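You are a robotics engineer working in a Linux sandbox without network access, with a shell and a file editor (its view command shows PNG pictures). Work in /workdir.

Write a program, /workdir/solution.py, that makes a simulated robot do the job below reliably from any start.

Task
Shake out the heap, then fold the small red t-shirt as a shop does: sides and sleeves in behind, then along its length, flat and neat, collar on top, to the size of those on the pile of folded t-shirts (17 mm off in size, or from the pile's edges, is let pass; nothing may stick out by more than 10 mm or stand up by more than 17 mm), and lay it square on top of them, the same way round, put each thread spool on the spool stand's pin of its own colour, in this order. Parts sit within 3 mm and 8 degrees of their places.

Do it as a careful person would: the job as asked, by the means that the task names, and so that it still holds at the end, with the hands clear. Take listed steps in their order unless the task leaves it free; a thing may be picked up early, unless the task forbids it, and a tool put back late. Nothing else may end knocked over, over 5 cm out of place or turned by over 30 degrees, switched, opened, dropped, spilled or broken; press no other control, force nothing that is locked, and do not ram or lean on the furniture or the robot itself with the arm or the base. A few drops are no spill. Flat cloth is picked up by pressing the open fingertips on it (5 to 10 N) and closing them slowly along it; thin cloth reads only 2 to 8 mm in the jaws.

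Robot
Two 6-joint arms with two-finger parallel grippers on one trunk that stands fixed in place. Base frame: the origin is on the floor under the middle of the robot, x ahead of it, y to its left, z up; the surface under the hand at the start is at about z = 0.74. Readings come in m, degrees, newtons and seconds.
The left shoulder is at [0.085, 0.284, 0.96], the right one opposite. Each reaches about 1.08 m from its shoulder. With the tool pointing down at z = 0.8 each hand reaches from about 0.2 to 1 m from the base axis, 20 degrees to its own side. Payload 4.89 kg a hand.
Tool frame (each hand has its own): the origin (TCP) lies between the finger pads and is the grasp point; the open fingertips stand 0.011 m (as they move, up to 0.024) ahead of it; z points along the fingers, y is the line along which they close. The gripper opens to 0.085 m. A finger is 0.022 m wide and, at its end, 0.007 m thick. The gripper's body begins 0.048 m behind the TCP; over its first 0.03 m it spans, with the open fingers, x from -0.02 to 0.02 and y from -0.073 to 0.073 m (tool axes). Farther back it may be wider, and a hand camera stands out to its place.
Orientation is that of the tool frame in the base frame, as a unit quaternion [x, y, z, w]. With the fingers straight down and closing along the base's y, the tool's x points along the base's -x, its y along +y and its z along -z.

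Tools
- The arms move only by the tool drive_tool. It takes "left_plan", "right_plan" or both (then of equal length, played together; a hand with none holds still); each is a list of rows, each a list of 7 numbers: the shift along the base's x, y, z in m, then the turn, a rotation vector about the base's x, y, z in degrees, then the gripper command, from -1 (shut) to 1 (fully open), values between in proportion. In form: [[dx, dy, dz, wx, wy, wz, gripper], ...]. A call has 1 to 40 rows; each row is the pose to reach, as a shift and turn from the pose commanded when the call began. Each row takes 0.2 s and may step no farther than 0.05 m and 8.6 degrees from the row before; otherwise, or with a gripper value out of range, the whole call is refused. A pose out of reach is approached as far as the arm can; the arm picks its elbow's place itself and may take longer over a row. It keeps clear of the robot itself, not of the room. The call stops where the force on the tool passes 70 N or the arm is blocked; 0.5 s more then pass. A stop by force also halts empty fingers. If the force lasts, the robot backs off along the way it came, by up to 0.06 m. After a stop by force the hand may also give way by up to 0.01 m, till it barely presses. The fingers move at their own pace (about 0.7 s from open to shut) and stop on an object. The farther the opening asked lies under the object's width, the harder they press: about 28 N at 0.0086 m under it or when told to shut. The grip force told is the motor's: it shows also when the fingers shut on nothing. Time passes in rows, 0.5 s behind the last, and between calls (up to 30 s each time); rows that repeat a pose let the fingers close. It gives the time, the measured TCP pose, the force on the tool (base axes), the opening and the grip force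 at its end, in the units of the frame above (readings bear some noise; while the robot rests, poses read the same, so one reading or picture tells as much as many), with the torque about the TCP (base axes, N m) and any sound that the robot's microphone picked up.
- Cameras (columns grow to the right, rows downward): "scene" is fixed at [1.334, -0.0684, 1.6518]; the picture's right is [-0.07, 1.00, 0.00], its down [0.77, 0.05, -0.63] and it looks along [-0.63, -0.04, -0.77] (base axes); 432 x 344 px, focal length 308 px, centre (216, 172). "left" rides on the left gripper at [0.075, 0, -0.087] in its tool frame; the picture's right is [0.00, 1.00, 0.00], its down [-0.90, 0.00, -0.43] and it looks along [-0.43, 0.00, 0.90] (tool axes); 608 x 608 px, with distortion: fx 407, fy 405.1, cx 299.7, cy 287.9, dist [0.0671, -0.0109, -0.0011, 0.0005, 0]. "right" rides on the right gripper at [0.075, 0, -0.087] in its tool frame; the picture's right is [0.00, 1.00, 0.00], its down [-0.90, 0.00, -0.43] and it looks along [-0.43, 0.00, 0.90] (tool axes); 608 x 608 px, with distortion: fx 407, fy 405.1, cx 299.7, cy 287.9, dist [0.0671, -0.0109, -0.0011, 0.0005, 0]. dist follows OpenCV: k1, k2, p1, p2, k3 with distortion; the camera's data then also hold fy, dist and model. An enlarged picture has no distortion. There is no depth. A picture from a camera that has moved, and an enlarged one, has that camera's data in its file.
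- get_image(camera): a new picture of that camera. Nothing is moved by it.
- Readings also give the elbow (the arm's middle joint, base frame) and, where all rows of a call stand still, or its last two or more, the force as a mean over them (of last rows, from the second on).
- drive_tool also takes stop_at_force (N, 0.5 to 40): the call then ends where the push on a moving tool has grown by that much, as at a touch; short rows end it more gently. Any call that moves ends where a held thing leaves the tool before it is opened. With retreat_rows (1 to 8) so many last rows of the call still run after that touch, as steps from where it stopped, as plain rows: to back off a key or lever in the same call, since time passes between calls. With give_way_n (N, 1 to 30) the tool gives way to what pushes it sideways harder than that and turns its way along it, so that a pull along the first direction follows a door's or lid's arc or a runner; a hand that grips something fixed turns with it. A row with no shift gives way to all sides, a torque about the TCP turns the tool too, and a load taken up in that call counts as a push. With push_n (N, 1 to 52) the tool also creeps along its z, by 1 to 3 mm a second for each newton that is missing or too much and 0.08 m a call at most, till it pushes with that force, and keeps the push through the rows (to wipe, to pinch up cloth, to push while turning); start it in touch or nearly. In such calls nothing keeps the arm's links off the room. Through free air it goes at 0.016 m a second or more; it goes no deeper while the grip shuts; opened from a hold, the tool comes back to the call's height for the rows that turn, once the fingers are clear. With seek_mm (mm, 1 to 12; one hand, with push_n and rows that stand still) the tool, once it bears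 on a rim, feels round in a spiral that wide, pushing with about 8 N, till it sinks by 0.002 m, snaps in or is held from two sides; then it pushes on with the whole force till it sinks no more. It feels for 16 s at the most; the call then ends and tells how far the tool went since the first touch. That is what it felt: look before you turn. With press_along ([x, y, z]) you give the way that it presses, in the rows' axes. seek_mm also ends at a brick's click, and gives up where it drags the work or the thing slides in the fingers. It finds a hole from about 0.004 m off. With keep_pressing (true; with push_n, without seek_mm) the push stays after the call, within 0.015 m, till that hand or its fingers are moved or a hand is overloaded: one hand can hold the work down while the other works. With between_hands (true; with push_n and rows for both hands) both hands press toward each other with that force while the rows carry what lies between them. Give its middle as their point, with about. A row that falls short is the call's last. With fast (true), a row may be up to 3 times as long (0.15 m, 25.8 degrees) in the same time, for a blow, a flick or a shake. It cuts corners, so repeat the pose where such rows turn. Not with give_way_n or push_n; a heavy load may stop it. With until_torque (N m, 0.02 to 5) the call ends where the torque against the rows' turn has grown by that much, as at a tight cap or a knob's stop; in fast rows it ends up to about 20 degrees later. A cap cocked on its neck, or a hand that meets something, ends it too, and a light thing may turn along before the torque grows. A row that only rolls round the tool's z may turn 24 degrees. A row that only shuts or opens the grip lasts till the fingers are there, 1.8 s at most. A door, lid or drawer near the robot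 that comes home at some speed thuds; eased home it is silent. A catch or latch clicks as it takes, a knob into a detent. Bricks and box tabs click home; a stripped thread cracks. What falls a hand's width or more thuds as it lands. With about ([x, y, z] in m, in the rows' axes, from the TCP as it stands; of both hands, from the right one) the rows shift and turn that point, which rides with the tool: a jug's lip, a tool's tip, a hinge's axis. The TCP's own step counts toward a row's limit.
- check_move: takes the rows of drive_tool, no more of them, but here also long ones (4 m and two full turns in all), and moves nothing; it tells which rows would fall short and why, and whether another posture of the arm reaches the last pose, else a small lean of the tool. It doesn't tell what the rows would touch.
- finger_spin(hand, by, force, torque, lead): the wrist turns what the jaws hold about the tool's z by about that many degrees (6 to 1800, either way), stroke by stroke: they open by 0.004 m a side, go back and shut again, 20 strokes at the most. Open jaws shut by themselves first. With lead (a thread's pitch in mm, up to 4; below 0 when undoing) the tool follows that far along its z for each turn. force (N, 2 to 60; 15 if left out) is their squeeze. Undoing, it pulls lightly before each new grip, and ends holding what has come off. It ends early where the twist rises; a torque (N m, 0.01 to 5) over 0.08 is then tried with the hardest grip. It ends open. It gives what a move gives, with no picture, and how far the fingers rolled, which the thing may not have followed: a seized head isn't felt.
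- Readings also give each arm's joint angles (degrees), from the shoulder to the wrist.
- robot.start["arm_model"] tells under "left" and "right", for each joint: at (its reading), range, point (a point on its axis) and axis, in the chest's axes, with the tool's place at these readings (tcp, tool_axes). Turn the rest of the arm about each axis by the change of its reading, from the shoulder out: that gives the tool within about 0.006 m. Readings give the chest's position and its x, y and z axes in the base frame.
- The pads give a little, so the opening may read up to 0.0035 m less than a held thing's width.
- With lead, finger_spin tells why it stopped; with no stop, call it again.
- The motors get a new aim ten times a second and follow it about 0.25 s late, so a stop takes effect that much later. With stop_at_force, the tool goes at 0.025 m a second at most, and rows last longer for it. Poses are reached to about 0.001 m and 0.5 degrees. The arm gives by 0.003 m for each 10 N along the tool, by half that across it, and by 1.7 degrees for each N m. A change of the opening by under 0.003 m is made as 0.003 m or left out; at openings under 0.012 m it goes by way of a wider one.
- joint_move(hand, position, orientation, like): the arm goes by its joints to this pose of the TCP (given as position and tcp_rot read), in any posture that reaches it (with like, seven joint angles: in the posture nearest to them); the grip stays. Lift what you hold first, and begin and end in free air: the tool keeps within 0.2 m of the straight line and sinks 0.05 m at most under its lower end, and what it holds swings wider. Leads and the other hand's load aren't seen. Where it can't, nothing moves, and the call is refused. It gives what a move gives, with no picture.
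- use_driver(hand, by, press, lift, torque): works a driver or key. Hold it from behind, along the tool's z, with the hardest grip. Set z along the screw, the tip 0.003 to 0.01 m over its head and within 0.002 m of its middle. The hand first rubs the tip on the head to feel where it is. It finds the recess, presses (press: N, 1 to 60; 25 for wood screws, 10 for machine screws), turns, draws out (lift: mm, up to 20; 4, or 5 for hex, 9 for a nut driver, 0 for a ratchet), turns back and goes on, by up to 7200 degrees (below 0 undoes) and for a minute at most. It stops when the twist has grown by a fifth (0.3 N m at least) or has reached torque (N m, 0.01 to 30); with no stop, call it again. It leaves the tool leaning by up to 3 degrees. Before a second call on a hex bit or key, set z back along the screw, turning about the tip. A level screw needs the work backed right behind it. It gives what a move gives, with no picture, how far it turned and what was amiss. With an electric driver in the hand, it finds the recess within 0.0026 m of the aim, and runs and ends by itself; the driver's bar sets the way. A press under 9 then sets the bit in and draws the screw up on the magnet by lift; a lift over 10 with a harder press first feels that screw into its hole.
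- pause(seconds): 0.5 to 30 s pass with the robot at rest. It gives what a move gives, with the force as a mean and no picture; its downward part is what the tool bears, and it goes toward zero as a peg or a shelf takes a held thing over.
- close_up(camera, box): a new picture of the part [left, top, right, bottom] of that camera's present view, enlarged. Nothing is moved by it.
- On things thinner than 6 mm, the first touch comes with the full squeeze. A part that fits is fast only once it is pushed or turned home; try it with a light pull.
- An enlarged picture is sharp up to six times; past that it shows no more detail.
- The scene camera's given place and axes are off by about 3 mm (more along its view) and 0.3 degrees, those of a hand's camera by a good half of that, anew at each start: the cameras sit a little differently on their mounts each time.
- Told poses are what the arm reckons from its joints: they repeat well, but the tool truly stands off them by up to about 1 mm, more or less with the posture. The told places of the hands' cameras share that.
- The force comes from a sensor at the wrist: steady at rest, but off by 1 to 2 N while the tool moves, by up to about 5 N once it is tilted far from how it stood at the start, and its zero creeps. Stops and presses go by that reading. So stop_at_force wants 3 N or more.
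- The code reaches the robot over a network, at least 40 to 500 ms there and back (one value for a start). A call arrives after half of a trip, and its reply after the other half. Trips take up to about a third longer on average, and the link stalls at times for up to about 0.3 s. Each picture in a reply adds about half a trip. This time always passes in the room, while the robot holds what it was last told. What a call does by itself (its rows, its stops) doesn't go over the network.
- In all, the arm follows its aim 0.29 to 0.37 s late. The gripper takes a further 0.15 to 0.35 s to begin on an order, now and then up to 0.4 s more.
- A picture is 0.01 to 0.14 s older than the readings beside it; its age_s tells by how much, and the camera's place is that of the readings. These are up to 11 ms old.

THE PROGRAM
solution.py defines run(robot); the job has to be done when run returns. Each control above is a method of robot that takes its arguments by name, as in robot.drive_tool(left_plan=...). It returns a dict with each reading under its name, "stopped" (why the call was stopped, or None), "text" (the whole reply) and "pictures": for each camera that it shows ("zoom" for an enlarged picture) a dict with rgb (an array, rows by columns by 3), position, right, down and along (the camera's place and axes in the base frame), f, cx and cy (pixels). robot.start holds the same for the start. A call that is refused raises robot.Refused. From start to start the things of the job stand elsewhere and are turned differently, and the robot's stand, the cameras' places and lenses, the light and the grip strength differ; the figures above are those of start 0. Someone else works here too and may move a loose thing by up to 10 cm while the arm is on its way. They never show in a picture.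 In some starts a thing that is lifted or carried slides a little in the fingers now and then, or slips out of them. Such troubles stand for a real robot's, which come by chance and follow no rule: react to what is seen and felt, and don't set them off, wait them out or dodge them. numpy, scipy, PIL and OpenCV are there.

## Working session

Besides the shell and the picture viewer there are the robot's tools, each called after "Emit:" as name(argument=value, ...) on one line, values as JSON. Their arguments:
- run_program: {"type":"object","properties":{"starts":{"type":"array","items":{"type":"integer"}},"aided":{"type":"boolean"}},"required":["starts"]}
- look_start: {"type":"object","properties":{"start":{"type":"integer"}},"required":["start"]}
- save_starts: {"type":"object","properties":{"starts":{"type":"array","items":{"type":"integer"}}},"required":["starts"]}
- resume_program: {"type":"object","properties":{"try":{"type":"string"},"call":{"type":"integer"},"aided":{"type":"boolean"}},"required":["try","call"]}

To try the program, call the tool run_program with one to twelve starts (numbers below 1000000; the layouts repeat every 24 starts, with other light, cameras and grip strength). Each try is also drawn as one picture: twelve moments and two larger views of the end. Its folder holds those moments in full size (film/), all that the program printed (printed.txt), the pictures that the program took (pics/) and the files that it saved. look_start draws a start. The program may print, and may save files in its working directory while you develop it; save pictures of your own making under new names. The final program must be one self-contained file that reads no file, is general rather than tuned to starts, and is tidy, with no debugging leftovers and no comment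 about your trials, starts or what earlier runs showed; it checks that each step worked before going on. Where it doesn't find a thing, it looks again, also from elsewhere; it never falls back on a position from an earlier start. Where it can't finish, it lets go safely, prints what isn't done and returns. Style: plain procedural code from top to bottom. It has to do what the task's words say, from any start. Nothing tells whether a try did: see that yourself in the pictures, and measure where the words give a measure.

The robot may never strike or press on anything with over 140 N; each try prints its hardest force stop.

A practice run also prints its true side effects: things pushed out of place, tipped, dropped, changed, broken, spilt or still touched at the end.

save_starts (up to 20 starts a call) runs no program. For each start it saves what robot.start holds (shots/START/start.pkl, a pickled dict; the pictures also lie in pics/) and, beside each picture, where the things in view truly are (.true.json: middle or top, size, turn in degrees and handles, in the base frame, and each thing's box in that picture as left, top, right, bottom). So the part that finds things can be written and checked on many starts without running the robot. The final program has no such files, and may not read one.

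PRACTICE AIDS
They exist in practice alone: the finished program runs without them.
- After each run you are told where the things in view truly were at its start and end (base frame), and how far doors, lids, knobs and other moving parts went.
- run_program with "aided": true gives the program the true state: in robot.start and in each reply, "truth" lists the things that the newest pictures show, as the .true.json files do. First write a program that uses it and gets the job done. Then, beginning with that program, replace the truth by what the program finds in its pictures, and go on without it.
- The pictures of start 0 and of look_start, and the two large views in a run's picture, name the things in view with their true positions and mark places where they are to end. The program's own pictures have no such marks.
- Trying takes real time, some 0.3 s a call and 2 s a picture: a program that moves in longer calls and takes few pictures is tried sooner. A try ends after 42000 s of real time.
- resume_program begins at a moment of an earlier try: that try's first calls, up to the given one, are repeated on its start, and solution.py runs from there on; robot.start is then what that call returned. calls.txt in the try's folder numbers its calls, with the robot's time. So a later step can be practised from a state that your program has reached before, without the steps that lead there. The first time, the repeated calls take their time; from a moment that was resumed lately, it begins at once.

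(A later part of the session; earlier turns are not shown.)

View /workdir/view/s38.png

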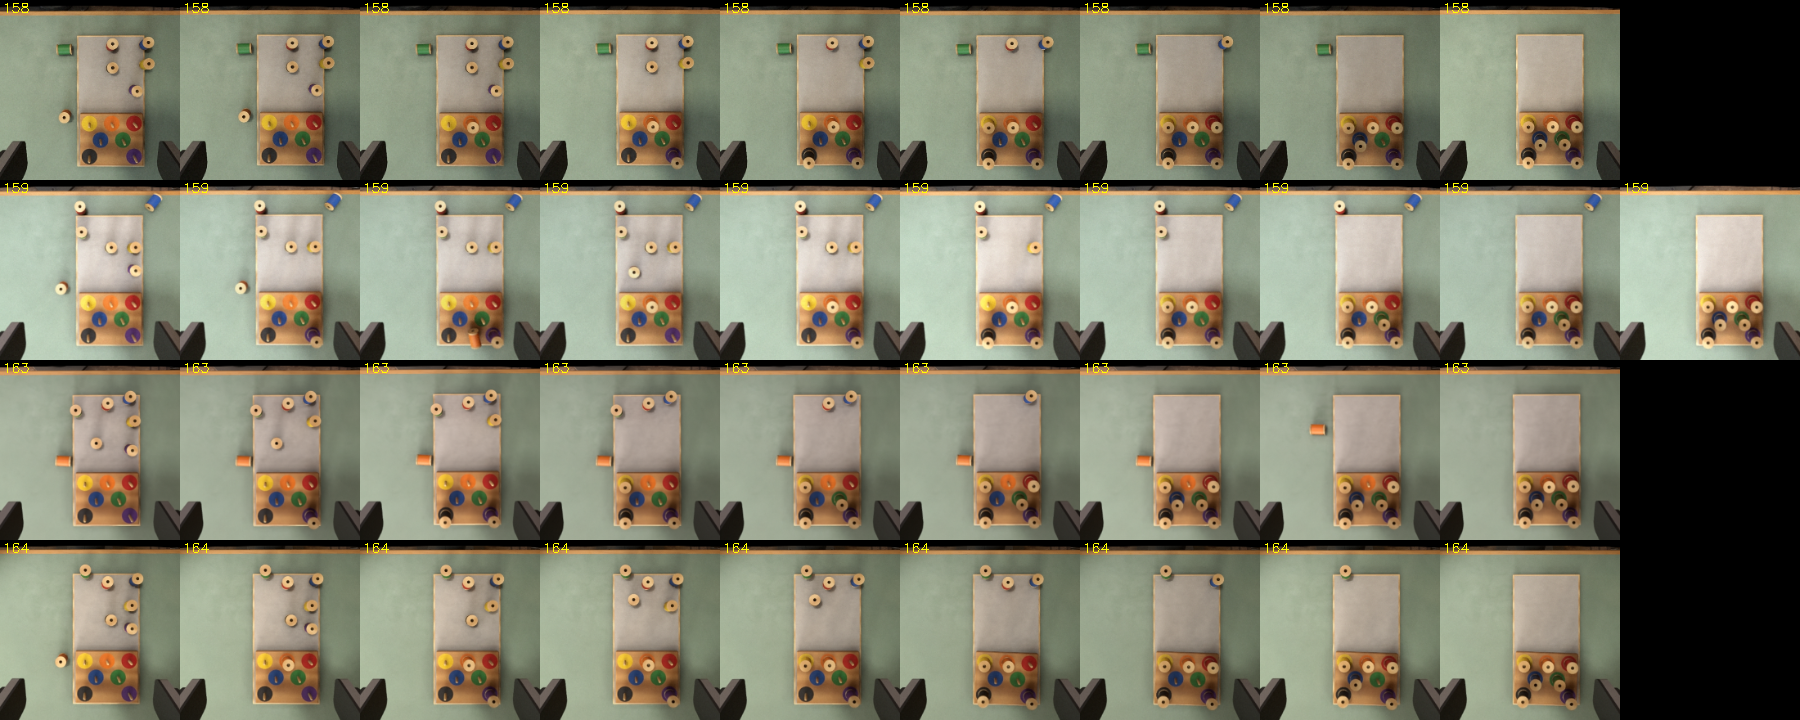

